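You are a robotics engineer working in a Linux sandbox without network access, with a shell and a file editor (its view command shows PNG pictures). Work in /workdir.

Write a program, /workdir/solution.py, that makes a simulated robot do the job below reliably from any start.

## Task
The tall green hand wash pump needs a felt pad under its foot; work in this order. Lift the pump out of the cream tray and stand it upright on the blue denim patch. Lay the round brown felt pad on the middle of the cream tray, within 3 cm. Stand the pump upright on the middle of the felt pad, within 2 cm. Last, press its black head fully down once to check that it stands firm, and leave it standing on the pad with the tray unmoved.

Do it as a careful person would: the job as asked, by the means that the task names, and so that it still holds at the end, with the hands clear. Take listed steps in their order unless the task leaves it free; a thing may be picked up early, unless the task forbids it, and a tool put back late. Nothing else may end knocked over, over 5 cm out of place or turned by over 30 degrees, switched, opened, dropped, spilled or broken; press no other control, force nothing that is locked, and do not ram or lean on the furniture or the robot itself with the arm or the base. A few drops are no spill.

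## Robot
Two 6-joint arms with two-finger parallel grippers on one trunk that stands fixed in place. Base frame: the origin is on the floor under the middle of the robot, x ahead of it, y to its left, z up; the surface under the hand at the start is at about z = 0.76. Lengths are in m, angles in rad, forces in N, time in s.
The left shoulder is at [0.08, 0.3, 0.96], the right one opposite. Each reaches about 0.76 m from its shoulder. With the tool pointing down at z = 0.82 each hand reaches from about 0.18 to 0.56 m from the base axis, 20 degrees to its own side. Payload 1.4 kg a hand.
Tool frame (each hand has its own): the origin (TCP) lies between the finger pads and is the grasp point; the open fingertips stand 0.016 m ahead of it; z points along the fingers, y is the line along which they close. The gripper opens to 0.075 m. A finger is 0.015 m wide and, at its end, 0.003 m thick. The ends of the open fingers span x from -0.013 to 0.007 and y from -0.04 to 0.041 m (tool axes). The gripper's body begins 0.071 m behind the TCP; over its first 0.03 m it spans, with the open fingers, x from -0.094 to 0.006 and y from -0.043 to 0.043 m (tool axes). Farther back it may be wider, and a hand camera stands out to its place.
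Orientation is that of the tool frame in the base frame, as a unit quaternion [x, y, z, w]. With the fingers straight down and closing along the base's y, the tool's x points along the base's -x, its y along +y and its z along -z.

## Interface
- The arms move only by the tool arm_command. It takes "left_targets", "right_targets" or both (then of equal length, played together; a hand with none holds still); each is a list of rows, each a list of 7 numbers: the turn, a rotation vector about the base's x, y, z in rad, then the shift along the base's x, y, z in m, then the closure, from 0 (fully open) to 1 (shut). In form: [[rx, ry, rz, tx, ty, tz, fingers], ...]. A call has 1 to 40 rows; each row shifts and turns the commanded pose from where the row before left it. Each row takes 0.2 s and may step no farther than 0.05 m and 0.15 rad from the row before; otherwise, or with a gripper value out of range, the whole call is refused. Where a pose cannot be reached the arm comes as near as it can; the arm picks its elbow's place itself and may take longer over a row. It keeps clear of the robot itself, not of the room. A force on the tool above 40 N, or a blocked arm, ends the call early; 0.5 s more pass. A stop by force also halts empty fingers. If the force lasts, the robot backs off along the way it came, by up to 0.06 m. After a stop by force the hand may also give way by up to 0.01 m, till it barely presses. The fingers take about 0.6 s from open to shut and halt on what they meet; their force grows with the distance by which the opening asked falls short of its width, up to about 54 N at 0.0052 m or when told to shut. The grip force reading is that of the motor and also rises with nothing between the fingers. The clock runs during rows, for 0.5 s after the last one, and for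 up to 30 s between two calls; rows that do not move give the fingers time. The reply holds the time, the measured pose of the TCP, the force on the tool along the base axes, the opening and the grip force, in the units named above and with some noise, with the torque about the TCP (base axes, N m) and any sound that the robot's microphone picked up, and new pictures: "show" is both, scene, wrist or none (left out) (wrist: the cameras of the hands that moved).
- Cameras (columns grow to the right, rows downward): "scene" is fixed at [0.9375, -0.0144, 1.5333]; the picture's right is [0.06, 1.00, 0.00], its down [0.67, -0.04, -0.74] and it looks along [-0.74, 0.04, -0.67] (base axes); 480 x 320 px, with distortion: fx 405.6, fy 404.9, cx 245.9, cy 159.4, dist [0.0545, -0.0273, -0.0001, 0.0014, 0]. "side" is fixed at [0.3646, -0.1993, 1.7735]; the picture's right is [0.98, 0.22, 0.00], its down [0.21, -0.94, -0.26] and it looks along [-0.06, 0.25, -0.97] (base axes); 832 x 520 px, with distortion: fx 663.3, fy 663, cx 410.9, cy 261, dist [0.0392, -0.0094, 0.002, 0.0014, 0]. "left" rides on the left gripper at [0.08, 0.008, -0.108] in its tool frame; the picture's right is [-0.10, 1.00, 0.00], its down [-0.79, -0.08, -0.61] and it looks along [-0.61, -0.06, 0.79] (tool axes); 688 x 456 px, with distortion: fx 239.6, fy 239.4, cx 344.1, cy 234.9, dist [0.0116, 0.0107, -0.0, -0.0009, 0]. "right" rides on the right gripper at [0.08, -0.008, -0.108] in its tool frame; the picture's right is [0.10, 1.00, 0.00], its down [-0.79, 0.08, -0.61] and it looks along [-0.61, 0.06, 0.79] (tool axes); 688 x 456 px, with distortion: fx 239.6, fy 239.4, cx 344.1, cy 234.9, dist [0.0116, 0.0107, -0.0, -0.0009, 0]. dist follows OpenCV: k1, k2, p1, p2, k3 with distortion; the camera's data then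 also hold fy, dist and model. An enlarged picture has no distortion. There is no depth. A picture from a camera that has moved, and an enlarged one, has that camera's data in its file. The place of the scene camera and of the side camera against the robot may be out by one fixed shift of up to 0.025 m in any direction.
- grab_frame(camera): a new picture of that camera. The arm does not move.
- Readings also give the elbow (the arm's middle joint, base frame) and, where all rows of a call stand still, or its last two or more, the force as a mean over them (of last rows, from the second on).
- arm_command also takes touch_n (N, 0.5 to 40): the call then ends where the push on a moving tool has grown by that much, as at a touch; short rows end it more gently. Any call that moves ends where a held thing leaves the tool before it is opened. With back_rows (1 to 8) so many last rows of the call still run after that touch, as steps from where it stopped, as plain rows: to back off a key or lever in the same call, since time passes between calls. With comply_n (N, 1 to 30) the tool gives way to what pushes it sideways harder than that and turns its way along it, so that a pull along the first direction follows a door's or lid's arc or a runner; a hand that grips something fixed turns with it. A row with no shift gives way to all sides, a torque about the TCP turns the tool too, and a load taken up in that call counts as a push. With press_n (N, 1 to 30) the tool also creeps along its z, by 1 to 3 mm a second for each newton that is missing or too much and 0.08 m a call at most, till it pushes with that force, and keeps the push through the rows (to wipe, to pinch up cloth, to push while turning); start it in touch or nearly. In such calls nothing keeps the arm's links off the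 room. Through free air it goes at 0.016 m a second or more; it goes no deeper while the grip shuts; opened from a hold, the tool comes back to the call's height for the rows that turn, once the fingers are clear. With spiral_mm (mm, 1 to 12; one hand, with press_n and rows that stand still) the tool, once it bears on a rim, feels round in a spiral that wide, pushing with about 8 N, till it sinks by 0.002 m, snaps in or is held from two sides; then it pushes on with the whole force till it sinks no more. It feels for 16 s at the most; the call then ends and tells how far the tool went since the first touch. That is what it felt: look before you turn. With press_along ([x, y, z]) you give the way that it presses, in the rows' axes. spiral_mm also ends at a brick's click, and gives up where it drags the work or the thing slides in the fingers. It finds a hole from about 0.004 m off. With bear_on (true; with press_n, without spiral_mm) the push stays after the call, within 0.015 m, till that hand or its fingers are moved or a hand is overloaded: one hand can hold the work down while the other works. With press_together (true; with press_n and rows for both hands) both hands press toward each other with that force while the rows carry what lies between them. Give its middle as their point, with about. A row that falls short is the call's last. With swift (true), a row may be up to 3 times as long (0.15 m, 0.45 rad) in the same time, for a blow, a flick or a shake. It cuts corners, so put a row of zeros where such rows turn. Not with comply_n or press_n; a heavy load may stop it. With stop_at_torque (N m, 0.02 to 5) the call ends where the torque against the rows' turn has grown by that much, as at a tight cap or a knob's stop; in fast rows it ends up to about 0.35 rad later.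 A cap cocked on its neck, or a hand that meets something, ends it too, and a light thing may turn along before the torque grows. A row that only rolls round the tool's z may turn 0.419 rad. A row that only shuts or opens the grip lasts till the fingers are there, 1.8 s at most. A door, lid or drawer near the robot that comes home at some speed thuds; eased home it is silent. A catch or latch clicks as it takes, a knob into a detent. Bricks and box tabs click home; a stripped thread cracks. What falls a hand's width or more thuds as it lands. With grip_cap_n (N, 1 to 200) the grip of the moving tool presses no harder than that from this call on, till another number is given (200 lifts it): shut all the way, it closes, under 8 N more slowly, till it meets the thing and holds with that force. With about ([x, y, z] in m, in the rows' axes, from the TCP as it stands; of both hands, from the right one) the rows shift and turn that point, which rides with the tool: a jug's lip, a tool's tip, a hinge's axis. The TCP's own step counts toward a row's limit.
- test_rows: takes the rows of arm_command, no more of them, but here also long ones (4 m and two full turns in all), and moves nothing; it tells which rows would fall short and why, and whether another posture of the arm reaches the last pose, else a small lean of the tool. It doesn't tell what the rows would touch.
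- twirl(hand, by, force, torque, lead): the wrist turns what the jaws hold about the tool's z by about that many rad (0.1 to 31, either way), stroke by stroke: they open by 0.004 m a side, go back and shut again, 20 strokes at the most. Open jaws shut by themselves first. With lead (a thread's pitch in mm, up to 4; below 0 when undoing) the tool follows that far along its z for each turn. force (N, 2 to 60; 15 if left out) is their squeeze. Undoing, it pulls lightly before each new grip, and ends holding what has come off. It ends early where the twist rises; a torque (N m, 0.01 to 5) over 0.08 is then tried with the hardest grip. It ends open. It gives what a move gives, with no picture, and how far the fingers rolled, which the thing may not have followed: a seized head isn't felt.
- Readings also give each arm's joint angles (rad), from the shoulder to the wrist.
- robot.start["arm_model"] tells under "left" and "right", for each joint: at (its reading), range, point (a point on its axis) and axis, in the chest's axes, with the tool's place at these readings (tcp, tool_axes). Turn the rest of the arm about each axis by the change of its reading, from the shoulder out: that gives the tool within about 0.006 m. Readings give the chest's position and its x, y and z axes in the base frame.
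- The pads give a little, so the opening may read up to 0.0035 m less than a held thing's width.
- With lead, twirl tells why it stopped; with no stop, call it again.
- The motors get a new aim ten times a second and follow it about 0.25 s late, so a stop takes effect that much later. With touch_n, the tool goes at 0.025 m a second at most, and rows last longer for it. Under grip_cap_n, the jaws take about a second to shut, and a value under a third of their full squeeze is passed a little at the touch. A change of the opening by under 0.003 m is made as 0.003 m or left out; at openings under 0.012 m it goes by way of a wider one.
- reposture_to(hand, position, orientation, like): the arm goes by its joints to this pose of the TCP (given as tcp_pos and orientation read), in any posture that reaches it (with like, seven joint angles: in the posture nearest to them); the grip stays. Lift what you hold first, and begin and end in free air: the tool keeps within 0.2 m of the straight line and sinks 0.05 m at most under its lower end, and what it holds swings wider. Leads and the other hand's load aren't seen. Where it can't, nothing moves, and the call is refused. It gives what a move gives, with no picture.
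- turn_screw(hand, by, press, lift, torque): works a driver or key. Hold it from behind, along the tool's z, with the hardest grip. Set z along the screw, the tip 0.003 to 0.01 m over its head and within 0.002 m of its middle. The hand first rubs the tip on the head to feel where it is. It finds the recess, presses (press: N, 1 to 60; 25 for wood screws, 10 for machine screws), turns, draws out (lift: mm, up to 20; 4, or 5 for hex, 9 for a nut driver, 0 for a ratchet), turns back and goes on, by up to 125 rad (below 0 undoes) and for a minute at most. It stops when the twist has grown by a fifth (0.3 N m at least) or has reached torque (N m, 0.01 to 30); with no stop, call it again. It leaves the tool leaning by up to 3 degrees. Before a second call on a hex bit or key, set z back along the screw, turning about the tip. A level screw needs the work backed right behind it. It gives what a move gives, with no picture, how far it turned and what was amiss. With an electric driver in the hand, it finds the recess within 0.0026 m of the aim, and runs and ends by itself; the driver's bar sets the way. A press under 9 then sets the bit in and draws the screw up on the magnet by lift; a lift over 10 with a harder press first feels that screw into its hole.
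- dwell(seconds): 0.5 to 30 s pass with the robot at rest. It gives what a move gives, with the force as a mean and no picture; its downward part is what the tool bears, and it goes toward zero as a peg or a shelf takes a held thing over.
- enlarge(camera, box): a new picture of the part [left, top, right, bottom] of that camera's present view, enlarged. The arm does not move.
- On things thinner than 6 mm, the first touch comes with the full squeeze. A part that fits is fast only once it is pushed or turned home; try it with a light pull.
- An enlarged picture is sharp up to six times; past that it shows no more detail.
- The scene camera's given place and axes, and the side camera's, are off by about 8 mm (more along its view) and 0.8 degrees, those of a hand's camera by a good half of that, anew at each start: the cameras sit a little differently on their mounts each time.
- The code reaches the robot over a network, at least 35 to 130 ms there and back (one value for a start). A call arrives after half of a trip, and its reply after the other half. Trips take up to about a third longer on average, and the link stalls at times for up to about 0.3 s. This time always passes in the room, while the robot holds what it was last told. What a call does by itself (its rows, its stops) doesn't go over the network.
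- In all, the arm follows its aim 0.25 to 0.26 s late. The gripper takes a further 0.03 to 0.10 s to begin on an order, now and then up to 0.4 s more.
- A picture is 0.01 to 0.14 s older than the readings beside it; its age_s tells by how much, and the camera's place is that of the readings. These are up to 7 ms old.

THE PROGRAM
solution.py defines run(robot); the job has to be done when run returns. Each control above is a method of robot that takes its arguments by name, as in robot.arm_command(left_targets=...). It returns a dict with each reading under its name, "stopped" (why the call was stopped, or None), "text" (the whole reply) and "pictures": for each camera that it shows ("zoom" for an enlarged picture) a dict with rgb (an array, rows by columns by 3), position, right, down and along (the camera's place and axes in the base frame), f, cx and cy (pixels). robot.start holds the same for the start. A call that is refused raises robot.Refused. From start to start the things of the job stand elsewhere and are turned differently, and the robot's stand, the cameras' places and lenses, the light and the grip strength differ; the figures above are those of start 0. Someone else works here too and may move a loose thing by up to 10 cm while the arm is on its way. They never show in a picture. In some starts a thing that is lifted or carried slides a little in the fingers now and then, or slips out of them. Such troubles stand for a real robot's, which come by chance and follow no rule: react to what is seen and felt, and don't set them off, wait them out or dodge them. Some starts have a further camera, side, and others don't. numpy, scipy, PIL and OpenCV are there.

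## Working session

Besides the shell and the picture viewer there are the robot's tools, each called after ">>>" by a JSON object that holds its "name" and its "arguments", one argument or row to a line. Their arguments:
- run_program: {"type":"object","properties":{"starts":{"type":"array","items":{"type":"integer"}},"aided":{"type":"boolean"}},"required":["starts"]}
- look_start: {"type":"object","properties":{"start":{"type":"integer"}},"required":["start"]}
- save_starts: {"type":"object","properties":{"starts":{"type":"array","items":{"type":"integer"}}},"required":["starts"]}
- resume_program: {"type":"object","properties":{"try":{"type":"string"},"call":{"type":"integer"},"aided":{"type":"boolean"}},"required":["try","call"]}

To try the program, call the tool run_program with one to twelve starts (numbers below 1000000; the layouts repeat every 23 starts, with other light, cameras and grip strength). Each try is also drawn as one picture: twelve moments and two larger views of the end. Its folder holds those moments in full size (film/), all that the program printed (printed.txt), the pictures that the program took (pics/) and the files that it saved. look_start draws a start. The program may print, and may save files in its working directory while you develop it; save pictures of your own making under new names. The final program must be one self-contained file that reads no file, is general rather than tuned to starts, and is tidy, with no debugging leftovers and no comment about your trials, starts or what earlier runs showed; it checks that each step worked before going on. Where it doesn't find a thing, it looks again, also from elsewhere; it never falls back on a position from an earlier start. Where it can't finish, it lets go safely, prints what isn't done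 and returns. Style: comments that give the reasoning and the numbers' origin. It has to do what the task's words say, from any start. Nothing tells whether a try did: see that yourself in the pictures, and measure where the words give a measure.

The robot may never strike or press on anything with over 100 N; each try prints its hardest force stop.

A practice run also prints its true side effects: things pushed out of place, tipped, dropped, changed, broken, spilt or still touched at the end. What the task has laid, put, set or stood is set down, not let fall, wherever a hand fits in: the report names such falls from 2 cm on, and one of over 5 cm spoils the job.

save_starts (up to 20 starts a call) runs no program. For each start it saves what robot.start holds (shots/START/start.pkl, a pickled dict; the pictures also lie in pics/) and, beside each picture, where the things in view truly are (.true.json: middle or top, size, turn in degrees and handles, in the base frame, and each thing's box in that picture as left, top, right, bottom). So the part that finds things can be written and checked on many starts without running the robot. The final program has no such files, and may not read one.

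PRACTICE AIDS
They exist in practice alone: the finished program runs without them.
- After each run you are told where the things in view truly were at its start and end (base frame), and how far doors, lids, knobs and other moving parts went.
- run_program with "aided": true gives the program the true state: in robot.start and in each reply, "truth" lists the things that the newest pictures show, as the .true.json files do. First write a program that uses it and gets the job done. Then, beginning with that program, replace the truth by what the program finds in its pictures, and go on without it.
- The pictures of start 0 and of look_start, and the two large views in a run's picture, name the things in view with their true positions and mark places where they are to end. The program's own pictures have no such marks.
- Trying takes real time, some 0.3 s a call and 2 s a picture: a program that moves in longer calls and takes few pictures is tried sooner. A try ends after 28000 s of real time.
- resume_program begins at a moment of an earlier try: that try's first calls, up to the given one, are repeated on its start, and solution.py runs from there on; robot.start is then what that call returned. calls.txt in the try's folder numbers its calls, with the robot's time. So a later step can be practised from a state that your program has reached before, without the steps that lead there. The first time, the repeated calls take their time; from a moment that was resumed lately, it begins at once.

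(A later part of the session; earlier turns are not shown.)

>>> {"name": "run_program", "arguments": {
  "starts": [0],
  "aided": true
}}

```text
start 0: the program ran to its end; ended at 181 s after 165 calls; force stops 0; side effects: none; picture: runs/005_start0/film.png
truly, at the start (base frame, m): hand wash pump middle [0.435, 0.05, 0.84], turned 90.0 degrees; denim patch middle [0.432, -0.218, 0.763], its own corners [[0.519, -0.27, 0.763], [0.505, -0.153, 0.765], [0.348, -0.168, 0.763], [0.362, -0.285, 0.763]], 100% lying open; felt pad middle [0.432, 0.267, 0.762], turned -151.0 degrees; guest tray middle [0.435, 0.05, 0.777], turned 90.0 degrees; hand wash pump head middle [0.442, 0.05, 0.939], slid to -0.0 (shut 0.0, open 0.013); red wool cake middle [0.406, 0.4, 0.79], turned -90.0 degrees; sewing machine sew key middle [0.586, -0.398, 0.925], slid to -0.0 (shut 0.0, open 0.002); sewing machine foot lifter middle [0.626, -0.353, 0.943], turned to 40.0 degrees (shut 0.0, open 40.0); wool winder crank middle [0.479, 0.56, 0.829], turned to 0.0 degrees (shut 0.0, open 180.0); wool winder spindle middle [0.536, 0.56, 0.873], turned to 0.0 degrees (shut 0.0, open 90.0); white bobbin middle [0.686, -0.22, 0.766], turned 90.0 degrees; blue thread spool middle [0.666, -0.14, 0.781], turned 90.0 degrees; sewing machine middle [0.626, -0.53, 0.899], turned -90.0 degrees; button press ram middle [0.701, 0.129, 0.937], slid to 0.0 (shut 0.0, open 0.076); brass thimble middle [0.626, -0.06, 0.771], turned 90.0 degrees; bare steel bobbin middle [0.736, -0.26, 0.766], turned 90.0 degrees
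truly, at the end (base frame, m): hand wash pump middle [0.436, 0.053, 0.844], turned 91.0 degrees; denim patch middle [0.432, -0.218, 0.763], its own corners [[0.519, -0.27, 0.763], [0.505, -0.153, 0.765], [0.348, -0.168, 0.763], [0.362, -0.285, 0.763]], 100% lying open; felt pad middle [0.439, 0.05, 0.766], turned 178.0 degrees; guest tray middle [0.438, 0.049, 0.777], turned 89.0 degrees; hand wash pump head middle [0.443, 0.053, 0.943], slid to -0.0 (shut 0.0, open 0.013); button press lever middle [0.629, 0.098, 1.082], turned to 0.0 degrees (shut 0.0, open 66.0); red wool cake middle [0.406, 0.4, 0.79], turned -90.0 degrees; brass thimble middle [0.626, -0.06, 0.771], turned 90.0 degrees; button press ram middle [0.701, 0.129, 0.937], slid to 0.0 (shut 0.0, open 0.076); blue thread spool middle [0.666, -0.14, 0.781], turned 90.0 degrees; sewing machine foot lifter middle [0.626, -0.353, 0.943], turned to 40.0 degrees (shut 0.0, open 40.0)
truly, parts that move: hand wash pump head slides from 0 (shut) to 13 (open) mm: -0 at the start, -0 to 7 on the way, -0 at the end; sewing machine sew key slides from 0 (shut) to 2 (open) mm: -0 at the start, -0 to -0 on the way, -0 at the end; sewing machine foot lifter turns from 0 (shut) to 40 (open) degrees: 40 at the start, 40 to 40 on the way, 40 at the end; wool winder crank turns from 0 (shut) to 180 (open) degrees: 0 at the start, 0 to 0 on the way, 0 at the end; wool winder spindle turns from 0 (shut) to 90 (open) degrees: 0 at the start, 0 to 0 on the way, 0 at the end; button press ram slides from 0 (shut) to 76 (open) mm: 0 at the start, 0 to 0 on the way, 0 at the end; button press lever turns from 0 (shut) to 66 (open) degrees: 0 at the start, 0 to 0 on the way, 0 at the end; bobbin winder switch turns from -7 (shut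) to 7 (open) degrees: -7 at the start, -7 to -7 on the way, -7 at the end
calls 165 pics 43 time 181.0
```

```bash
cd /workdir && ls && cat build.sh && wc -l src/*.py dev/*.py && cat src/a_core.py src/b_arm.py
```

```text
build.sh
dev
pics
runs
shots
solution.py
src
start0
#!/bin/bash
cd /workdir
python3 - "$@" <<'P'
import sys
parts=[open(f'src/{f}.py').read().rstrip('\n') for f in ('a_core','b_arm','c_vision','d_job')]
s='\n\n\n'.join(parts)+'\n'
if 'final' not in sys.argv: s+=open('dev/hook.py').read()
open('solution.py','w').write(s);compile(s,'solution.py','exec');print(s.count('\n'),'lines')
P
   96 src/a_core.py
  112 src/b_arm.py
  307 src/c_vision.py
  193 src/d_job.py
   13 dev/an1.py
   18 dev/an2.py
   29 dev/base.py
   46 dev/cal1.py
   27 dev/calib0.py
   32 dev/ex1.py
   37 dev/ex2.py
   12 dev/f2.py
   14 dev/feat.py
   23 dev/fing.py
   21 dev/fing2.py
   98 dev/hook.py
   25 dev/kin.py
   13 dev/mont.py
   11 dev/mp.py
   33 dev/off.py
   12 dev/summ.py
   17 dev/t1.py
   23 dev/t2.py
   30 dev/t3.py
   13 dev/t4.py
   10 dev/tips.py
   87 dev/vis0.py
 1352 total
import copy

import cv2
import numpy as np
from scipy.linalg import block_diag
from scipy.spatial.transform import Rotation

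UP = np.array([0.0, 0.0, 1.0])
TABLE = 0.76


class Trouble(Exception):
    """A step has failed in a way that trying again hasn't mended."""


# Colour cues: weights on log(R, G, B), only ever compared across an edge, which
# cancels exposure and colour cast.  Then the step that counts as a full edge
# (about half of what the thing shows against wood) and how much the edge counts.
GREEN = np.array([-1.0, 1.5, -0.5, 0.15, 1.0])
PALE = np.array([-1.0, 0.0, 1.0, 0.10, 1.0])
CREAM = np.array([-0.4, 0.0, 1.0, 0.10, 1.0])
BRIGHT = np.array([0.33, 0.33, 0.33, 0.12, 1.0])
DARK = np.array([-0.33, -0.33, -0.33, 0.25, 1.0])
FAINT = np.array([1, 1, 1, 1, 0.3])     # factor for an edge that doesn't show from everywhere


def unit(v):
    return v / (np.linalg.norm(v, axis=-1, keepdims=True) + 1e-12)


def turn(rotvec):
    return cv2.Rodrigues(np.asarray(rotvec, float))[0]


def turn_between(start, end):
    return Rotation.from_matrix(end @ start.T).as_rotvec()


def heading(angle):
    """Level unit vector(s) at this angle from the base's x."""
    return np.stack([np.cos(angle), np.sin(angle), np.zeros_like(angle)], -1)


def tool_axes(yaw, lean):
    """Fingers down, then leant toward the heading yaw; the jaws stay level."""
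    return turn([0, 0, yaw]) @ turn([0, np.pi - lean, 0])


class Chain:
    """An arm's kinematics, from the model that the robot gives at the start."""

    JOINTS = [0, 1, 3, 4, 5, 6]     # of the seven readings, the third never moves

    def __init__(self, start, side):
        model, chest = start["arm_model"][side], np.array(start["chest position"])
        self.at = np.array(model["at"])[self.JOINTS]
        self.points = np.array(model["point"])[self.JOINTS] + chest
        self.axes = unit(np.array(model["axis"])[self.JOINTS])
        self.limits = np.array(model["range"])[self.JOINTS]
        self.tcp = np.array(model["tcp"]) + chest
        self.tool = Rotation.from_matrix(np.array(model["tool_axes"]).T).as_matrix()

    def forward(self, joints):
        """TCP, tool axes and the Jacobian (shift rows, then turn rows)."""
        frame, origin, axes, points = np.eye(3), np.zeros(3), [], []
        for axis, point, angle in zip(self.axes, self.points, joints - self.at):
            axes.append(frame @ axis)
            points.append(frame @ point + origin)
            frame = frame @ turn(axis * angle)
            origin = points[-1] - frame @ point
        tcp = frame @ self.tcp + origin
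        jacobian = np.vstack([np.cross(axes, tcp - np.array(points)).T, np.array(axes).T])
        return tcp, frame @ self.tool, jacobian

    def inverse(self, pos, axes, joints):
        """Joint angles near the given ones that reach the pose."""
        for _ in range(40):
            tcp, tool, jacobian = self.forward(joints)
            miss = np.r_[pos - tcp, turn_between(tool, axes)]
            if np.abs(miss).max() < 1e-6:
                break
            step = np.linalg.solve(jacobian.T @ jacobian + 1e-5 * np.eye(6), jacobian.T @ miss)
            joints = joints + step * min(1.0, 0.3 / np.abs(step).max())
        return joints

    def spare(self, joints):
        """How far (rad) the arm is from its nearest joint limit or from a straight elbow."""
        straight_elbow = 0.25
        return min((joints - self.limits[:, 0]).min(), (self.limits[:, 1] - joints).min(),
                   (joints[2] - straight_elbow) / 2)

    def shifted(self, joints, pos, axes, change):
        """Where a pose reached at these joint angles goes when they change."""
        pos0, axes0, _ = self.forward(joints)
        pos1, axes1, _ = self.forward(joints + change)
        return pos + pos1 - pos0, axes1 @ axes0.T @ axes
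class Arm:
    """One arm: what it reads, how that differs from the truth, and how to place it exactly."""

    # Friction holds each joint at least this far (rad) behind its command.
    PLAY = np.array([0.003, 0.007, 0.007, 0.006, 0.004, 0.004])
    # The tool truly lies 2 to 6 degrees from its reading, mostly owing to the wrist joints.
    UNCALIBRATED = np.diag(np.radians([1, 1, 1, 3, 3, 3]) ** 2)

    def __init__(self, robot, side):
        self.robot, self.side, self.chain = robot, side, Chain(robot.start, side)
        self.closure = 0.0
        self.play = np.zeros(6)             # +1 or -1: the way each joint last moved
        self.mount_error = np.zeros(3)      # true less given place of the camera, in the tool's axes
        self.take_readings(robot.start)
        self.offset = np.zeros(6)           # true less read joint angles
        self.doubt, self.calibrated_at = self.UNCALIBRATED, self.joints

    def take_readings(self, reply):
        self.joints = np.array(reply[self.side + "_joint angles"])[Chain.JOINTS]
        self.read = (np.array(reply[self.side + "_tcp_pos"]),
                     Rotation.from_quat(reply[self.side + "_orientation"]).as_matrix())
        self.width = reply[self.side + "_width"]

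    @property
    def pose(self):
        return self.chain.shifted(self.joints, *self.read, self.offset)

    @property
    def pos(self):
        return self.pose[0]

    def doubt_at(self, joints):
        """Covariance of the offsets; they drift by about half a degree per radian of travel."""
        travel = min(np.abs(joints - self.calibrated_at).max(), 1.0)
        return self.doubt + np.eye(6) * (0.001 ** 2 + (0.01 * travel) ** 2)

    def adopt(self, view):
        self.offset, self.doubt, self.calibrated_at = view.offset, view.doubt, view.joints

    def view(self):
        return View(self, self.robot.grab_frame(camera=self.side)["pictures"][self.side])

    def bearing(self, point):
        """Heading from the shoulder to a point: along it the arm reaches farthest."""
        x, y, _ = point - self.chain.points[0]
        return np.arctan2(y, x)

    def spare(self, pos, axes):
        """Room (rad) that the joints have left at a pose; negative if it is out of reach."""
        joints = self.chain.inverse(pos, axes, self.joints + self.offset)
        reached = np.linalg.norm(self.chain.forward(joints)[0] - pos) < 0.001
        return self.chain.spare(joints - self.offset) if reached else -1.0

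    def send(self, steps, **options):
        rows = [[*map(float, step), float(self.closure)] for step in steps]
        reply = self.robot.arm_command(**{self.side + "_targets": rows}, **options)
        self.take_readings(reply)
        return reply["stopped"]

    def open_to(self, width):
        self.closure = 1 - width / 0.075
        self.send(np.zeros((2, 6)))

    def shut(self, force):
        self.closure = 1.0
        self.send(np.zeros((4, 6)), grip_cap_n=force)

    def move(self, pos, axes, pace=0.035):
        """One straight, eased move to a true pose, at most pace metres a row.

        Rows shift the command, not the tool, so whatever the command already
        leads by (sag, load) is kept, and repeating a move removes the rest.
        """
        true = self.joints + self.offset
        (now, now_axes), (model, model_axes, _) = self.pose, self.chain.forward(true)
        change = self.chain.inverse(pos + model - now, axes @ now_axes.T @ model_axes, true) - true
        # A joint that reverses must first cross its play.
        arriving = np.linalg.lstsq(self.chain.forward(true + change)[2],
                                   np.r_[pos - now, turn_between(now_axes, axes)], rcond=None)[0]
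        play = np.where(np.abs(change) > 0.0015, np.sign(arriving), self.play)
        end, end_axes = self.chain.shifted(self.joints, *self.read, change + self.PLAY * (play - self.play))
        self.play = play
        swing, shift = turn_between(self.read[1], end_axes), end - self.read[0]
        count = min(38, 1 + int(1.5 * max(np.linalg.norm(shift), np.linalg.norm(swing) / 3.5) / pace))
        time = np.linspace(0, 1, count + 1)
        shares = np.r_[np.diff(time * time * (3 - 2 * time)), 0]
        return self.send(np.outer(shares, np.r_[swing, shift]))

    def go(self, pos, axes, within=0.008, pace=0.035):
        """Move to a true pose and correct until the tool is within this distance of it."""
        for _ in range(8):
            stopped = self.move(pos, axes, pace)
            now, now_axes = self.pose
            if stopped or (np.linalg.norm(pos - now) < within
                           and np.linalg.norm(turn_between(now_axes, axes)) < 0.01 + 3 * within):
                return stopped

    def touch_down(self, pos, axes, push):
        """Sink above pos until the tool has stopped following its command by push metres.

        The force reading is mostly friction at these loads, but the arm is a
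        soft spring, so the travel that it refuses measures the push.
        """
        refused = 0.0
        while refused < push and self.pos[2] > pos[2] - 0.02:
            before = self.pos[2]
            step = max(0.003, before - pos[2] - 0.003)
            if self.move(np.r_[pos[:2], before - step], axes, 0.01):
                break
            sunk = before - self.pos[2]
            refused = 0.0 if sunk > 0.6 * step else refused + step - sunk
        return refused >= push
```

```bash
cd /workdir && cat src/c_vision.py
```

```text
class View:
    """A hand camera's picture, with the camera placed as well as is known."""

    def __init__(self, arm, picture):
        self.arm, self.joints, self.read, self.width = arm, arm.joints, arm.read, arm.width
        self.rgb = cv2.GaussianBlur(np.asarray(picture["rgb"], np.float32), (0, 0), 0.7) + 12
        self.log = np.log(self.rgb)
        self.focal = np.array([picture["f"], picture.get("fy", picture["f"])])
        self.centre = np.array([picture["cx"], picture["cy"]])
        self.dist = np.array(picture.get("dist", np.zeros(5)), float)
        camera = Rotation.from_matrix(np.c_[picture["right"], picture["down"], picture["along"]])
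        pos, axes = self.read
        self.mount = (np.array(picture["position"]) - pos) @ axes, axes.T @ camera.as_matrix()
        self.place(arm.offset)
        self.free = np.ones(self.rgb.shape[:2], np.float32)
        for part in Fingers.cover(self.width):
            corners = self.project(self.tcp + part @ self.tool.T)
            cv2.fillConvexPoly(self.free, cv2.convexHull(corners.clip(-9e3, 9e3).astype(np.int32)), 0)

    def place(self, offset):
        self.offset = offset
        self.tcp, self.tool = self.arm.chain.shifted(self.joints, *self.read, offset)
        self.eye = self.tcp + self.tool @ (self.mount[0] + self.arm.mount_error)
        self.axes = self.tool @ self.mount[1]

    def project(self, points):
        seen = (points - self.eye) @ self.axes
        x, y = np.moveaxis(seen[..., :2] / np.maximum(seen[..., 2:], 1e-3), -1, 0)
        k1, k2, p1, p2, k3 = self.dist
        r2 = np.minimum(x * x + y * y, 4)       # 4 is past the picture's corners
        gain = 1 + r2 * (k1 + r2 * (k2 + r2 * k3))
        return self.centre + self.focal * np.stack(
            [x * gain + 2 * p1 * x * y + p2 * (r2 + 2 * x * x),
             y * gain + 2 * p2 * x * y + p1 * (r2 + 2 * y * y)], -1)

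    @staticmethod
    def sample(image, pixels):
        """Bilinear values at any array of pixels; zero outside the picture."""
        flat = pixels.reshape(-1, 2).astype(np.float32)
        grid = np.resize(flat, (len(flat) // 1024 + 1, 1024, 2))    # remap wants a 2-D grid
        values = cv2.remap(image, grid, None, cv2.INTER_LINEAR)
        return values.reshape(-1, *image.shape[2:])[:len(flat)].reshape(pixels.shape[:-1] + image.shape[2:])

    def shows(self, pixels):
        """Whether pixels are in the picture and not behind the camera's own gripper."""
        return self.sample(self.free, pixels) > 0.999

    def cue(self, points, cue):
        """A colour cue at points in the room, NaN where they can't be seen."""
        pixels = self.project(points)
        return np.where(self.shows(pixels), self.sample(self.log, pixels) @ cue[:3], np.nan)

    def edges(self, pixels, normals, cues, reach):
        """Look along outward normals for where the cue drops: offsets (px) and weights."""
        steps = np.arange(-reach - 3, reach + 3.1, 0.5)
        line = pixels[:, None] + steps[:, None] * normals[:, None]
        beside = normals[:, None, ::-1] * [-1.5, 1.5]
        colour = sum(self.sample(self.rgb, line + k * beside) for k in (-1, 0, 1)) / 3 + 1e-3
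        # Blur mixes pixel values, so the drop is taken on those, not on their
        # logarithm, which would shift the edge toward its darker side.
        inside = np.roll(colour, 5, 1)
        drop = ((np.roll(colour, 2, 1) - np.roll(colour, -2, 1)) / inside * cues[:, None, :3]).sum(2)
        step = (np.log(inside / np.roll(colour, -5, 1)) * cues[:, None, :3]).sum(2) / cues[:, 3:4]
        peak = (drop >= np.roll(drop, 1, 1)) & (drop > np.roll(drop, -1, 1)) & (np.abs(steps) <= reach)
        strength = np.minimum(step, 2 * drop / cues[:, 3:4]).clip(0, 3) * peak
        best = (strength * np.exp(-(steps / reach) ** 2)).argmax(1).clip(1, len(steps) - 2)
        row = np.arange(len(best))
        before, top, after = (drop[row, best + k] for k in (-1, 0, 1))
        offsets = steps[best] + 0.25 * (before - after) / np.minimum(before - 2 * top + after, -1e-9)
        return offsets.clip(-reach, reach), ((strength[row, best] - 0.3) / 0.7).clip(0, 1)


class Thing:
    """A rigid thing of known shape.  pos is the middle of its underside."""

    RESTING = (0.05, 0.05, 0.0005, 0.002, 0.002, 0.2)   # slack (m, rad) of a thing on a level top
    LOOSE = (0.02, 0.02, 0.02, 0.2, 0.2, 0.2)           # and of one in the air

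    def __init__(self, pos, axes=np.eye(3), slack=RESTING):
        self.pos, self.axes, self.slack = np.array(pos, float), axes, np.array(slack)
        self.support = 0.0      # share of the visible outline that lay on edges at the last fit
        self.points = 0         # and how many outline points that is

    @property
    def seen(self):
        return self.support >= self.ENOUGH[0] and self.points >= self.ENOUGH[1]

    def pieces(self, eye):
        """Curves of the outline as (points, outward directions, cue), all in the thing's axes."""
        raise NotImplementedError

    def outline(self, view):
        """Outline points in the room, their pixels, outward normals there and cues."""
        pieces = self.pieces((view.eye - self.pos) @ self.axes)
        points, along, outward = (np.vstack(part) @ self.axes.T for part in zip(*(
            (curve, unit(np.gradient(curve, axis=0)), np.broadcast_to(out, curve.shape))
            for curve, out, _ in pieces)))
        points += self.pos
        pixels = view.project(points)
        normals = unit(view.project(points + 1e-4 * along) - pixels)[:, ::-1] * [-1, 1]
        normals *= np.sign(((view.project(points + 1e-4 * outward) - pixels) * normals).sum(1))[:, None]
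        return points, pixels, normals, np.vstack([np.tile(cue, (len(curve), 1)) for curve, _, cue in pieces])

    def visible(self, view, pixels):
        return view.shows(pixels)


class Fingers(Thing):
    """The camera's own fingers, in the tool's axes."""

    # Corners (x, distance outside the gripping face, z) of the two edges that the camera sees.
    BACK = np.array([[0.006, 0.0036, 0.0133], [0.006, 0.0078, -0.0103], [0.006, 0.0227, -0.0457]])
    FACE = np.array([[-0.0042, 0.0, 0.0153], [-0.0134, 0.0, 0.0056], [-0.0522, 0.0, -0.0507]])

    def __init__(self, view):
        super().__init__(view.tcp, view.tool, (0.004, 0.004, 0.004, 0.007, 0.007, 0.007))
        self.width = view.width

    def pieces(self, eye):
        return [((np.linspace(a, b, 12)[1:-1] + [0, self.width / 2, 0]) * [1, side, 1], [0, side * out, 0], DARK)
                for side in (1, -1) for edge, out in ((self.BACK, 1), (self.FACE, -1))
                for a, b in zip(edge, edge[1:])]

    def visible(self, view, pixels):
        return np.ones(len(pixels), bool)

    @classmethod
    def cover(cls, width):
        """Point sets whose hulls hide the room: each finger with a 2 mm margin, and the body."""
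        finger = np.vstack([cls.BACK + [0, 0.002, 0.005], cls.FACE - [0, 0.002, 0],
                            [[0.006, -0.002, 0.018], [0.006, 0.029, -0.055], [-0.07, -0.002, -0.075]]])
        finger += [0, width / 2, 0]
        body = [[0.006, y, z] for z in (-0.058, -0.14) for y in (-0.05, 0.05)]
        return finger, finger * [1, -1, 1], np.array(body)


class Pump(Thing):
    """Green bottle with a cone at the top, then black collar, stem and head."""

    RADIUS, SHOULDER, NECK_RADIUS, NECK, TOP = 0.0223, 0.1275, 0.0127, 0.139, 0.182
    MARGIN, ENOUGH = 0.008, (0.68, 25)

    def pieces(self, eye):
        toward, distance = np.arctan2(eye[1], eye[0]), np.hypot(eye[0], eye[1])
        slope = (self.NECK_RADIUS - self.RADIUS) / (self.NECK - self.SHOULDER)
        pieces = []
        for low, high, widening, count in ((0.002, self.SHOULDER, 0, 26), (self.SHOULDER, self.NECK, slope, 6)):
            height = np.linspace(low, high, count)[1:-1, None]
            radius = self.RADIUS + widening * (height - self.SHOULDER)
            # Sight lines graze a cone this far round from the side facing the eye.
            graze = (self.RADIUS + widening * (eye[2] - self.SHOULDER)) / distance
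            if abs(graze) < 0.9:
                for out in heading(toward + np.arccos(graze) * np.array([1, -1])):
                    pieces.append((radius * out + height * UP, out, GREEN))
        near = heading(toward + np.linspace(-1.1, 1.1, 12))
        pieces.append((self.RADIUS * near, -UP, GREEN))
        pieces.append((self.NECK_RADIUS * near[2:-2] + self.NECK * UP, UP, BRIGHT))
        return pieces


class Tray(Thing):
    """Open box with rounded corners; its long sides run along its own y."""

    HALF, CORNER, RIM, WALL, FLOOR = np.array([0.0704, 0.12]), 0.016, 0.034, 0.003, 0.004
    MARGIN, ENOUGH = 0.004, (0.65, 30)

    def pieces(self, eye):
        pieces = []
        for k, out in enumerate(heading(np.arange(4) * np.pi / 2)):
            depth, length = self.HALF[k % 2], self.HALF[1 - k % 2] - self.CORNER
            side = depth * out + np.linspace(-length, length, 20)[:, None] * np.cross(UP, out)
            rim = side + self.RIM * UP
            # The whole tray is paler than wood, and its rim brighter than the wall that shows below it.
            if eye @ out > depth + 0.01:
                pieces += [(rim, out, CREAM), (side + self.FLOOR * UP, out, PALE * FAINT)]
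            else:
                pieces += [(rim, out, PALE), (rim - self.WALL * (out + UP / 2), -out, BRIGHT * FAINT)]
        return pieces

    def visible(self, view, pixels):
        # Where the outline is green or nearly black, the pump or the other hand is in front.
        shown = view.shows(pixels)
        if not shown.any():
            return shown
        colour = view.sample(view.log, pixels)
        colour = colour - np.median(colour[shown], 0)
        return shown & (colour @ GREEN[:3] < 0.18) & (colour @ DARK[:3] < 0.9)


class Pad(Thing):
    """Flat brown disc."""

    RADIUS, HEIGHT = 0.014, 0.004
    MARGIN, ENOUGH = 0.004, (0.85, 22)

    def pieces(self, eye):
        # The outline is the lower edge on the near side and the upper edge on the far side.
        near = heading(np.arctan2(eye[1], eye[0]) + np.linspace(-1.45, 1.45, 16))
        return [(self.RADIUS * near, near, DARK), (self.HEIGHT * UP - self.RADIUS * near, -near, DARK)]


def fit(view, things, calibrate=False, reaches=(10, 7, 5, 3, 2, 2)):
    """Move the things' outlines onto the picture's edges, within their slack.

    With calibrate, the arm's joint offsets move too: things known to rest
    level on the table tell the camera's true tilt and height.
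    """
    arm, origins = view.arm, [(thing.pos, thing.axes) for thing in things]
    base = arm.offset if calibrate else view.offset
    prior = block_diag(np.linalg.inv(arm.doubt_at(view.joints)) if calibrate else 1e12 * np.eye(6),
                       *(np.diag(thing.slack ** -2.0) for thing in things))
    change, found = np.zeros(len(prior)), [None] * len(things)
    change[:6] = view.offset - base
    for reach in reaches:
        for search in (True, False, False):
            jacobian = arm.chain.forward(view.joints + view.offset)[2]
            normal, pull = prior.copy(), -prior @ change
            for i, thing in enumerate(things):
                points, pixels, normals, cues = thing.outline(view)
                if search or len(points) != len(found[i][0]):
                    offsets, weights = view.edges(pixels, normals, cues, reach)
                    edges = pixels + offsets[:, None] * normals
                    shown = thing.visible(view, pixels) * cues[:, 4]
                    found[i] = edges, weights * shown * thing.visible(view, edges), shown
                edges, weights, shown = found[i]
                miss = ((edges - pixels) * normals).sum(1)
                slope = np.stack([((view.project(points + 1e-4 * e) - pixels) * normals).sum(1)
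                                  for e in np.eye(3)], 1) / 1e-4
                rows = np.zeros((len(points), len(prior)))
                rows[:, :6] = -np.c_[slope, np.cross(points - view.tcp, slope)] @ jacobian
                rows[:, 6 * i + 6:6 * i + 12] = np.c_[slope, np.cross(points - thing.pos, slope)]
                # Cauchy weights drop edges that belong to something else.
                trust = weights / (1 + (miss / (0.3 * reach)) ** 2)
                normal += rows.T @ (rows * trust[:, None])
                pull += rows.T @ (trust * miss)
                thing.points = shown[(weights > 0) & (np.abs(miss) < 1.2)].sum()
                thing.support = thing.points / max(shown.sum(), 1)
            change += np.linalg.solve(normal, pull)
            view.place(base + change[:6])
            for thing, (pos, axes), moved in zip(things, origins, change[6:].reshape(-1, 6)):
                thing.pos, thing.axes = pos + moved[:3], turn(moved[3:]) @ axes
    view.doubt = np.linalg.inv(normal)[:6, :6]


def table_grid(low, high, step):
    xs, ys = (np.arange(a, b + 1e-6, step) for a, b in zip(low, high))
    return np.stack(np.meshgrid(xs, ys, [0.0], indexing="ij"), -1)[:, :, 0]


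def search(view, thing, low, high, count=4):
    """The few places between the corners low and high where the thing's outline shows best."""
    shifts = table_grid([-0.018] * 2, [0.018] * 2, 0.004).reshape(-1, 3)
    probe, scored = copy.copy(thing), []
    for tile in table_grid(np.add(low, 0.02), np.add(high, 0.019), 0.04).reshape(-1, 3):
        probe.pos = tile + thing.pos[2] * UP
        points, pixels, normals, cues = (part[::2] for part in probe.outline(view))
        if view.shows(pixels).mean() < 0.3:
            continue
        pixels = view.project(points + shifts[:, None])
        margin = thing.MARGIN * view.focal[0] / np.linalg.norm(probe.pos - view.eye) * normals
        inside, outside = pixels - margin, pixels + margin
        step = ((view.sample(view.log, inside) - view.sample(view.log, outside)) * cues[:, :3]).sum(2)
        score = (step / cues[:, 3] / 2).clip(-1, 1) * view.shows(inside) * view.shows(outside)
        score = score @ cues[:, 4] / cues[:, 4].sum()
        scored.append((score.max(), probe.pos + shifts[score > score.max() - 0.02].mean(0)))
    places = []
    for score, pos in sorted(scored, key=lambda item: -item[0]):
        if score > 0.2 and all(np.linalg.norm(pos - other) > 0.01 for other in places):
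            places.append(pos)
    return places[:count]


def locate(view, thing, low, high, known=(), calibrate=True):
    """The thing where it fits the picture best, together with those known in it; None if nowhere."""
    offset, best = view.offset, None
    for pos in [thing.pos] + search(view, thing, low, high):
        view.place(offset)
        trial = [copy.copy(other) for other in (*known, thing)]
        trial[-1].pos = pos
        fit(view, trial, calibrate)
        score = sum(other.points for other in trial)
        if all(other.seen for other in trial) and (best is None or score > best[0]):
            best = score, trial, view.offset, view.doubt
    if best is None:
        view.place(offset)
        return False
    _, trial, offset, view.doubt = best
    view.place(offset)
    for original, fitted in zip((*known, thing), trial):
        vars(original).update(vars(fitted))
    return True


def find_denim(view, low, high):
    """Middle of the largest blue area on the table between two corners; None if none is cloth-sized."""
    step = 0.003
    grid = table_grid(low, high, step) + (TABLE + 0.004) * UP
    pixels = view.project(grid)
    red, green, blue = np.moveaxis(view.sample(view.log, pixels), -1, 0)
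    # Denim is at least 0.25 bluer than red and bluer than green; no colour cast is that strong.
    mask = (blue - red > 0.2) & (blue - green > 0.05) & view.shows(pixels)
    mask = cv2.morphologyEx(mask.astype(np.uint8), cv2.MORPH_CLOSE, np.ones((3, 3), np.uint8))
    depth = cv2.distanceTransform(np.pad(mask, 1), cv2.DIST_L2, 5)[1:-1, 1:-1] * step
    if depth.max() < 0.03:
        return None
    _, labels = cv2.connectedComponents((depth > 0.8 * depth.max()).astype(np.uint8))
    return grid[labels == labels.flat[depth.argmax()]].mean(0), depth.max()
```

```bash
cd /workdir && cat src/d_job.py dev/hook.py
```

```text
WORK_AREA = np.array([0.29, -0.42]), np.array([0.70, 0.48])
TIP = np.array([0.003, 0.0, 0.016])
HOLD_HEIGHT, HOLD_LEAN = 0.105, np.radians(60)
WATCH_LEAN = np.radians(35)


class Job:
    def __init__(self, robot):
        self.robot, self.left, self.right = robot, Arm(robot, "left"), Arm(robot, "right")
        middle = np.r_[np.mean(WORK_AREA, 0), TABLE]
        self.pump, self.tray, self.pad = Pump(middle + Tray.FLOOR * UP), Tray(middle), Pad(middle)
        self.denim = None

    # ---- seeing

    def look(self, arm, *things, anywhere=False):
        """Take a picture and find the things afresh; each may have been moved by 0.1 m."""
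        view, found = arm.view(), []
        for thing in things:
            area = WORK_AREA if anywhere else (thing.pos[:2] - 0.12, thing.pos[:2] + 0.12)
            if locate(view, thing, *area, found):
                found.append(thing)
        if found:
            arm.adopt(view)
        return view, found

    def watch(self, arm, point, back=0.17, height=0.95):
        yaw = arm.bearing(point)
        arm.go(np.r_[(point - back * heading(yaw))[:2], height], tool_axes(yaw, WATCH_LEAN))

    def survey(self):
        first = {}
        for arm in (self.left, self.right):
            view = View(arm, self.robot.start["pictures"][arm.side])
            fingers = Fingers(view)
            fit(view, [fingers], reaches=(16, 12, 8, 5, 3, 2, 2))
            arm.mount_error = (view.tcp - fingers.pos) @ view.tool
            first[arm] = view
        middle = np.r_[np.mean(WORK_AREA, 0), TABLE] + [0, 0.02, 0]
        self.watch(self.left, middle, 0.23, 0.98)
        self.look(self.left, self.pump, self.tray, self.pad, anywhere=True)
        self.watch(self.left, self.tray.pos, 0.2, 0.96)
        self.look(self.left, self.pump, self.tray, self.pad)
        self.right.go(self.right.pos + 0.08 * UP - [0.05, 0, 0], self.right.pose[1], 0.02)
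        self.watch(self.right, self.pump.pos, 0.16)
        self.look(self.right, self.pump, self.tray)
        first[self.right].place(self.right.offset)
        self.denim = find_denim(first[self.right], *WORK_AREA)[0]

    def grasp_pump(self):
        arm = self.right
        for back, rise in ((0.11, 0.03), (0.055, 0.0), (0.0, 0.0)):
            yaw = arm.bearing(self.pump.pos)
            arm.go(self.pump.pos + (HOLD_HEIGHT + rise) * UP - back * heading(yaw), tool_axes(yaw, HOLD_LEAN),
                   0.002 + back / 20, 0.02)
            self.look(arm, self.pump)
        arm.go(self.pump.pos + HOLD_HEIGHT * UP, tool_axes(yaw, HOLD_LEAN), 0.002)
        arm.shut(30)
        self.pump.slack = np.array(Thing.LOOSE)
        self.see_in_hand(self.pump.pos, self.pump.axes)

    def see_in_hand(self, pos=None, axes=None):
        view = self.right.view()
        if pos is None:
            pos, axes = view.tcp + view.tool @ self.held[0], view.tool @ self.held[1]
        pump = Pump(pos, axes, (0.004, 0.004, 0.01, 0.05, 0.05, 0.05))
        fit(view, [pump], reaches=(16, 12, 8, 5, 3, 2, 2))
        self.held = (pump.pos - view.tcp) @ view.tool, view.tool.T @ pump.axes

    def holding_pose(self, foot):
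        axes = tool_axes(self.right.bearing(foot), HOLD_LEAN)
        return foot - axes @ self.held[0], axes

    def carry(self, goal):
        arm = self.right
        foot = arm.pos + arm.pose[1] @ self.held[0]
        high = TABLE + Tray.RIM + 0.02
        arm.go(*self.holding_pose(np.r_[foot[:2], high]), 0.004, 0.012)
        self.see_in_hand()
        arm.go(*self.holding_pose(np.r_[goal[:2], high]), 0.004, 0.02)
        self.see_in_hand()

    def spy(self):
        """The held pump as the left camera sees it."""
        view = self.left.view()
        tcp, tool = self.right.pose
        pump = Pump(tcp + tool @ self.held[0], tool @ self.held[1], (0.03, 0.03, 0.004, 0.03, 0.03, 0.03))
        locate(view, pump, pump.pos[:2] - 0.05, pump.pos[:2] + 0.05, calibrate=False)
        return view, pump

    def let_go(self):
        arm = self.right
        self.pump = Pump(arm.pos + arm.pose[1] @ self.held[0])
        arm.open_to(0.075)
        pos, axes = arm.pose
        yaw = arm.bearing(pos)
        arm.go(pos - 0.05 * heading(yaw), axes, 0.01, 0.015)
        arm.go(pos - 0.11 * heading(yaw) + 0.03 * UP, axes)

    def pump_to_denim(self):
        arm = self.right
        self.grasp_pump()
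        self.carry(self.denim)
        foot = self.denim.copy()
        arm.go(*self.holding_pose(foot + 0.012 * UP), 0.003, 0.012)
        self.watch(self.left, self.denim, 0.24, 0.97)
        view, pump = self.spy()
        seen = find_denim(view, foot[:2] - 0.2, foot[:2] + 0.2)
        print("denim", seen, pump.pos)
        arm.touch_down(*self.holding_pose(foot), 0.012)
        self.let_go()
        self.pump.pos[2] = TABLE + 0.004
        self.look(arm, self.pump)

    def lay_pad(self):
        arm = self.left
        yaw, lean = arm.bearing(self.pad.pos), np.radians(25)
        axes = tool_axes(yaw, lean)
        arm.go(self.pad.pos + 0.14 * UP - 0.03 * heading(yaw), axes)
        arm.open_to(0.044)
        self.look(arm, self.pad, self.tray)
        for rise in (0.06, 0.015):
            arm.go(self.pad.pos + rise * UP - axes @ TIP, axes, 0.002, 0.02)
            self.look(arm, self.pad)
        arm.touch_down(self.pad.pos - axes @ TIP, axes, 0.006)
        arm.view()
        arm.shut(10)
        arm.view()
        arm.go(arm.pos + 0.06 * UP, axes, 0.005, 0.015)
        arm.view()
        goal = self.tray.pos + Tray.FLOOR * UP
        axes = tool_axes(arm.bearing(goal), lean)
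        arm.go(goal + 0.06 * UP - axes @ TIP, axes, 0.005, 0.02)
        self.look(arm, self.tray)
        goal = self.tray.pos + Tray.FLOOR * UP
        arm.go(goal + 0.012 * UP - axes @ TIP, axes, 0.002, 0.02)
        arm.touch_down(goal - axes @ TIP, axes, 0.005)
        arm.open_to(0.05)
        arm.go(goal + 0.06 * UP - axes @ TIP, axes, 0.005, 0.015)
        self.pad = Pad(goal)
        arm.open_to(0.075)
        self.watch(arm, goal)
        self.look(arm, self.pad, self.tray)

    def pump_to_pad(self):
        arm = self.right
        self.grasp_pump()
        foot = self.pad.pos + Pad.HEIGHT * UP
        self.carry(foot)
        top = foot.copy()
        for rise in (0.015, 0.006):
            arm.go(*self.holding_pose(foot + rise * UP), 0.0015, 0.012)
            view, pump = self.spy()
            own = arm.pos + arm.pose[1] @ self.held[0]
            foot[:2] = (own + top - pump.pos)[:2]
            print("spy", (pump.pos - top) * 1000, (pump.pos - own) * 1000, pump.axes[:, 2])
        arm.touch_down(*self.holding_pose(foot), 0.012)
        view, pump = self.spy()
        print("spy", (pump.pos - top) * 1000, pump.axes[:, 2])
        self.let_go()
        self.pump.pos[2] = top[2]
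        self.look(arm, self.pump, self.tray)

    def press(self):
        arm = self.right
        yaw = arm.bearing(self.pump.pos)
        axes = tool_axes(yaw, HOLD_LEAN)
        arm.shut(30)
        for back, rise in ((0.08, 0.03), (0.0, 0.02), (0.0, 0.006)):
            head = self.pump.pos + Pump.TOP * UP
            arm.go(head + rise * UP - back * heading(yaw) - axes @ TIP, axes, 0.002, 0.02)
            self.look(arm, self.pump)
        aim = self.pump.pos + Pump.TOP * UP - axes @ TIP
        for i in range(16):
            if arm.move(np.r_[aim[:2], arm.pos[2] - 0.004], axes):
                break
            if i % 2:
                arm.view()
        for i in range(20):
            arm.move(np.r_[aim[:2], arm.pos[2] + 0.005], axes)
            if arm.pos[2] > aim[2] + 0.01:
                break
        arm.go(aim + 0.03 * UP - 0.1 * heading(yaw), axes)
        self.look(arm, self.pump)


def run(robot):
    job = Job(robot)
    job.survey()
    job.pump_to_denim()
    job.lay_pad()
    job.pump_to_pad()
    job.press()


# ======== development hooks ========
import pickle as _pk, traceback as _tb, sys as _sys, os as _os
np.set_printoptions(precision=1, suppress=True, linewidth=220)
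_L = []; _F = None; _N = [0]; _TR = {}
def _w(*a): print(*a, file=_F); _F.flush()
class _R:
    def __init__(s, r): s.r = r; s.start = r.start; s.Refused = r.Refused; s.n = 0; s.last = r.start; s.tr(r.start)
    def tr(s, r):
        for t in r.get('truth') or []: _TR[t['name']] = t
    def __getattr__(s, name):
        def f(**k):
            r = getattr(s.r, name)(**k); s.n += 1; _N[0] = s.n; s.tr(r)
            if 'time' in r: s.last = r
            if r.get('stopped'): _w('   !! STOPPED', r['stopped'])
            for key in r:
                if 'sound' in key or 'short' in key or 'hear' in key: _w('   !!', key, r[key])
            if name == 'grab_frame':
                tt = [(n, _TR[m]) for n, m in (('pump', 'hand wash pump'), ('pad', 'felt pad'), ('head', 'hand wash pump head')) if any(t['name'] == m for t in r.get('truth') or [])]
                _w(s.n, 'PIC', k['camera'], ' '.join('%s %s %s' % (n, t['centre'] if n != 'head' else '', t.get('tilt', t.get('now'))) for n, t in tt))
            _L.append((name, k, {a: b for a, b in r.items() if a != 'pictures'}))
            return r
        return f
def _draw(view, things, sc=2):
    im = np.clip(view.rgb - 12, 0, 255).astype(np.uint8)[..., ::-1].copy()
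    im = cv2.resize(im, None, fx=sc, fy=sc, interpolation=cv2.INTER_CUBIC)
    T = lambda a: tuple(np.clip((a + .5) * sc - .5, -99, 9999).round().astype(int).tolist())
    for t in things:
        _, px, n, cues = t.outline(view); o, w = view.edges(px, n, cues, 2); sh = t.visible(view, px)
        for a, oo, ww, s in zip(px, o, w, sh):
            if s: cv2.circle(im, T(a), 1, (255, 0, 0) if ww > 0 and abs(oo) < 1.2 else (0, 0, 255), -1)
    return im
_move = Arm.move
def _move2(s, pos, axes, *a, **k):
    p0 = s.pos; r = _move(s, pos, axes, *a, **k); p, R = s.pose; l = s.robot.last
    _w(_N[0], s.side[0], 'mv', ((pos - p0) * 1000), 'at', p * 1000, 'err', (p - pos) * 1000, np.degrees(turn_between(axes, R)), 'F', np.array(l[s.side + '_contact_force']), 'w %.1f' % (s.width * 1000))
    return r
Arm.move = _move2
_send = Arm.send
def _send2(s, steps, *a, **k):
    r = _send(s, steps, *a, **k)
    if not np.any(steps): _w(_N[0], s.side[0], 'grip', '%.2f' % s.closure, 'w %.1f' % (s.width * 1000), s.robot.last[s.side + '_grip_force'], 'at', s.pos * 1000)
    return r
Arm.send = _send2
_V = []
_vinit = View.__init__
def _vinit2(s, arm, pic):
    _vinit(s, arm, pic); s.n = _N[0]; s.things = {}; s.tcp0, s.tool0 = s.tcp, s.tool
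    s.rec = dict(n=s.n, side=arm.side, pic={**pic, 'rgb': cv2.imencode('.png', np.asarray(pic['rgb']))[1]}, arm={k: copy.deepcopy(v) for k, v in vars(arm).items() if k not in ('robot', 'chain')}, truth=copy.deepcopy(_TR), calls=[])
    _flush(); _V.append(s); _RECS.append(s.rec)
_RECS = []
def _flush():
    while len(_V) > 0:
        v = _V.pop(0); im = _draw(v, list(v.things.values())); cv2.putText(im, '%d %s' % (v.n, v.arm.side), (310, 24), 0, .8, (0, 255, 255), 2)
        cv2.imwrite('v%03d%s.jpg' % (v.n, v.arm.side[0]), im)
View.__init__ = _vinit2
def _desc(t): return '%s %.2f/%d %s tilt %s' % (type(t).__name__, t.support, t.points, t.pos * 1000, np.degrees(t.axes[:2, 2]))
_depth = [0]
_locate = locate
def locate(view, thing, *a, **k):
    view.rec['calls'].append(('locate', type(thing).__name__, dict(vars(thing)), [x for x in a[:2]], view.offset))
    _depth[0] += 1; p0 = thing.pos.copy()
    try: r = _locate(view, thing, *a, **k)
    finally: _depth[0] -= 1
    if r: view.things[type(thing).__name__] = copy.copy(thing)
    _w('     locate', _desc(thing) if r else type(thing).__name__ + ' NOT FOUND', 'moved', (thing.pos - p0) * 1000, 'dtcp', (view.tcp - view.tcp0) * 1000, np.degrees(turn_between(view.tool0, view.tool)))
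    return r
_fit = fit
def fit(view, things, *a, **k):
    p0 = things[0].pos.copy()
    if not _depth[0]: view.rec['calls'].append(('fit', type(things[0]).__name__, dict(vars(things[0])), [], view.offset))
    r = _fit(view, things, *a, **k)
    if not _depth[0]:
        for t in things: view.things[type(t).__name__] = copy.copy(t); _w('     fit', _desc(t), 'moved', (t.pos - p0) * 1000)
    return r
for _n, _f in list(vars(Job).items()):
    if callable(_f) and not _n.startswith('_') and _n not in ('look', 'holding_pose', 'spy', 'see_in_hand') and not isinstance(_f, staticmethod):
        def _mk(n, f):
            def g(*a, **k):
                if n not in getattr(Job, 'QUIET', ()): _w('==', n)
                return f(*a, **k)
            return g
        setattr(Job, _n, _mk(_n, _f))
_print = print
_run = run
def run(robot):
    global _F, print
    _F = open('trace.txt', 'w')
    def print(*a, **k):
        if 'file' not in k: _print('   >>', *a, file=_F)
        if 'file' in k or str(a[0])[:1].isupper(): _print(*a, **k)
    r = _R(robot)
    try: _run(r)
    except Exception: _print(_tb.format_exc()[-900:]); _w(_tb.format_exc())
    finally:
        _flush(); _pk.dump(dict(log=_L, views=_RECS, start={k: v for k, v in robot.start.items() if k != 'pictures'}), open('log.pkl', 'wb'))
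        _print('calls', r.n, 'pics', len(_RECS), 'time', r.last['time'])
```

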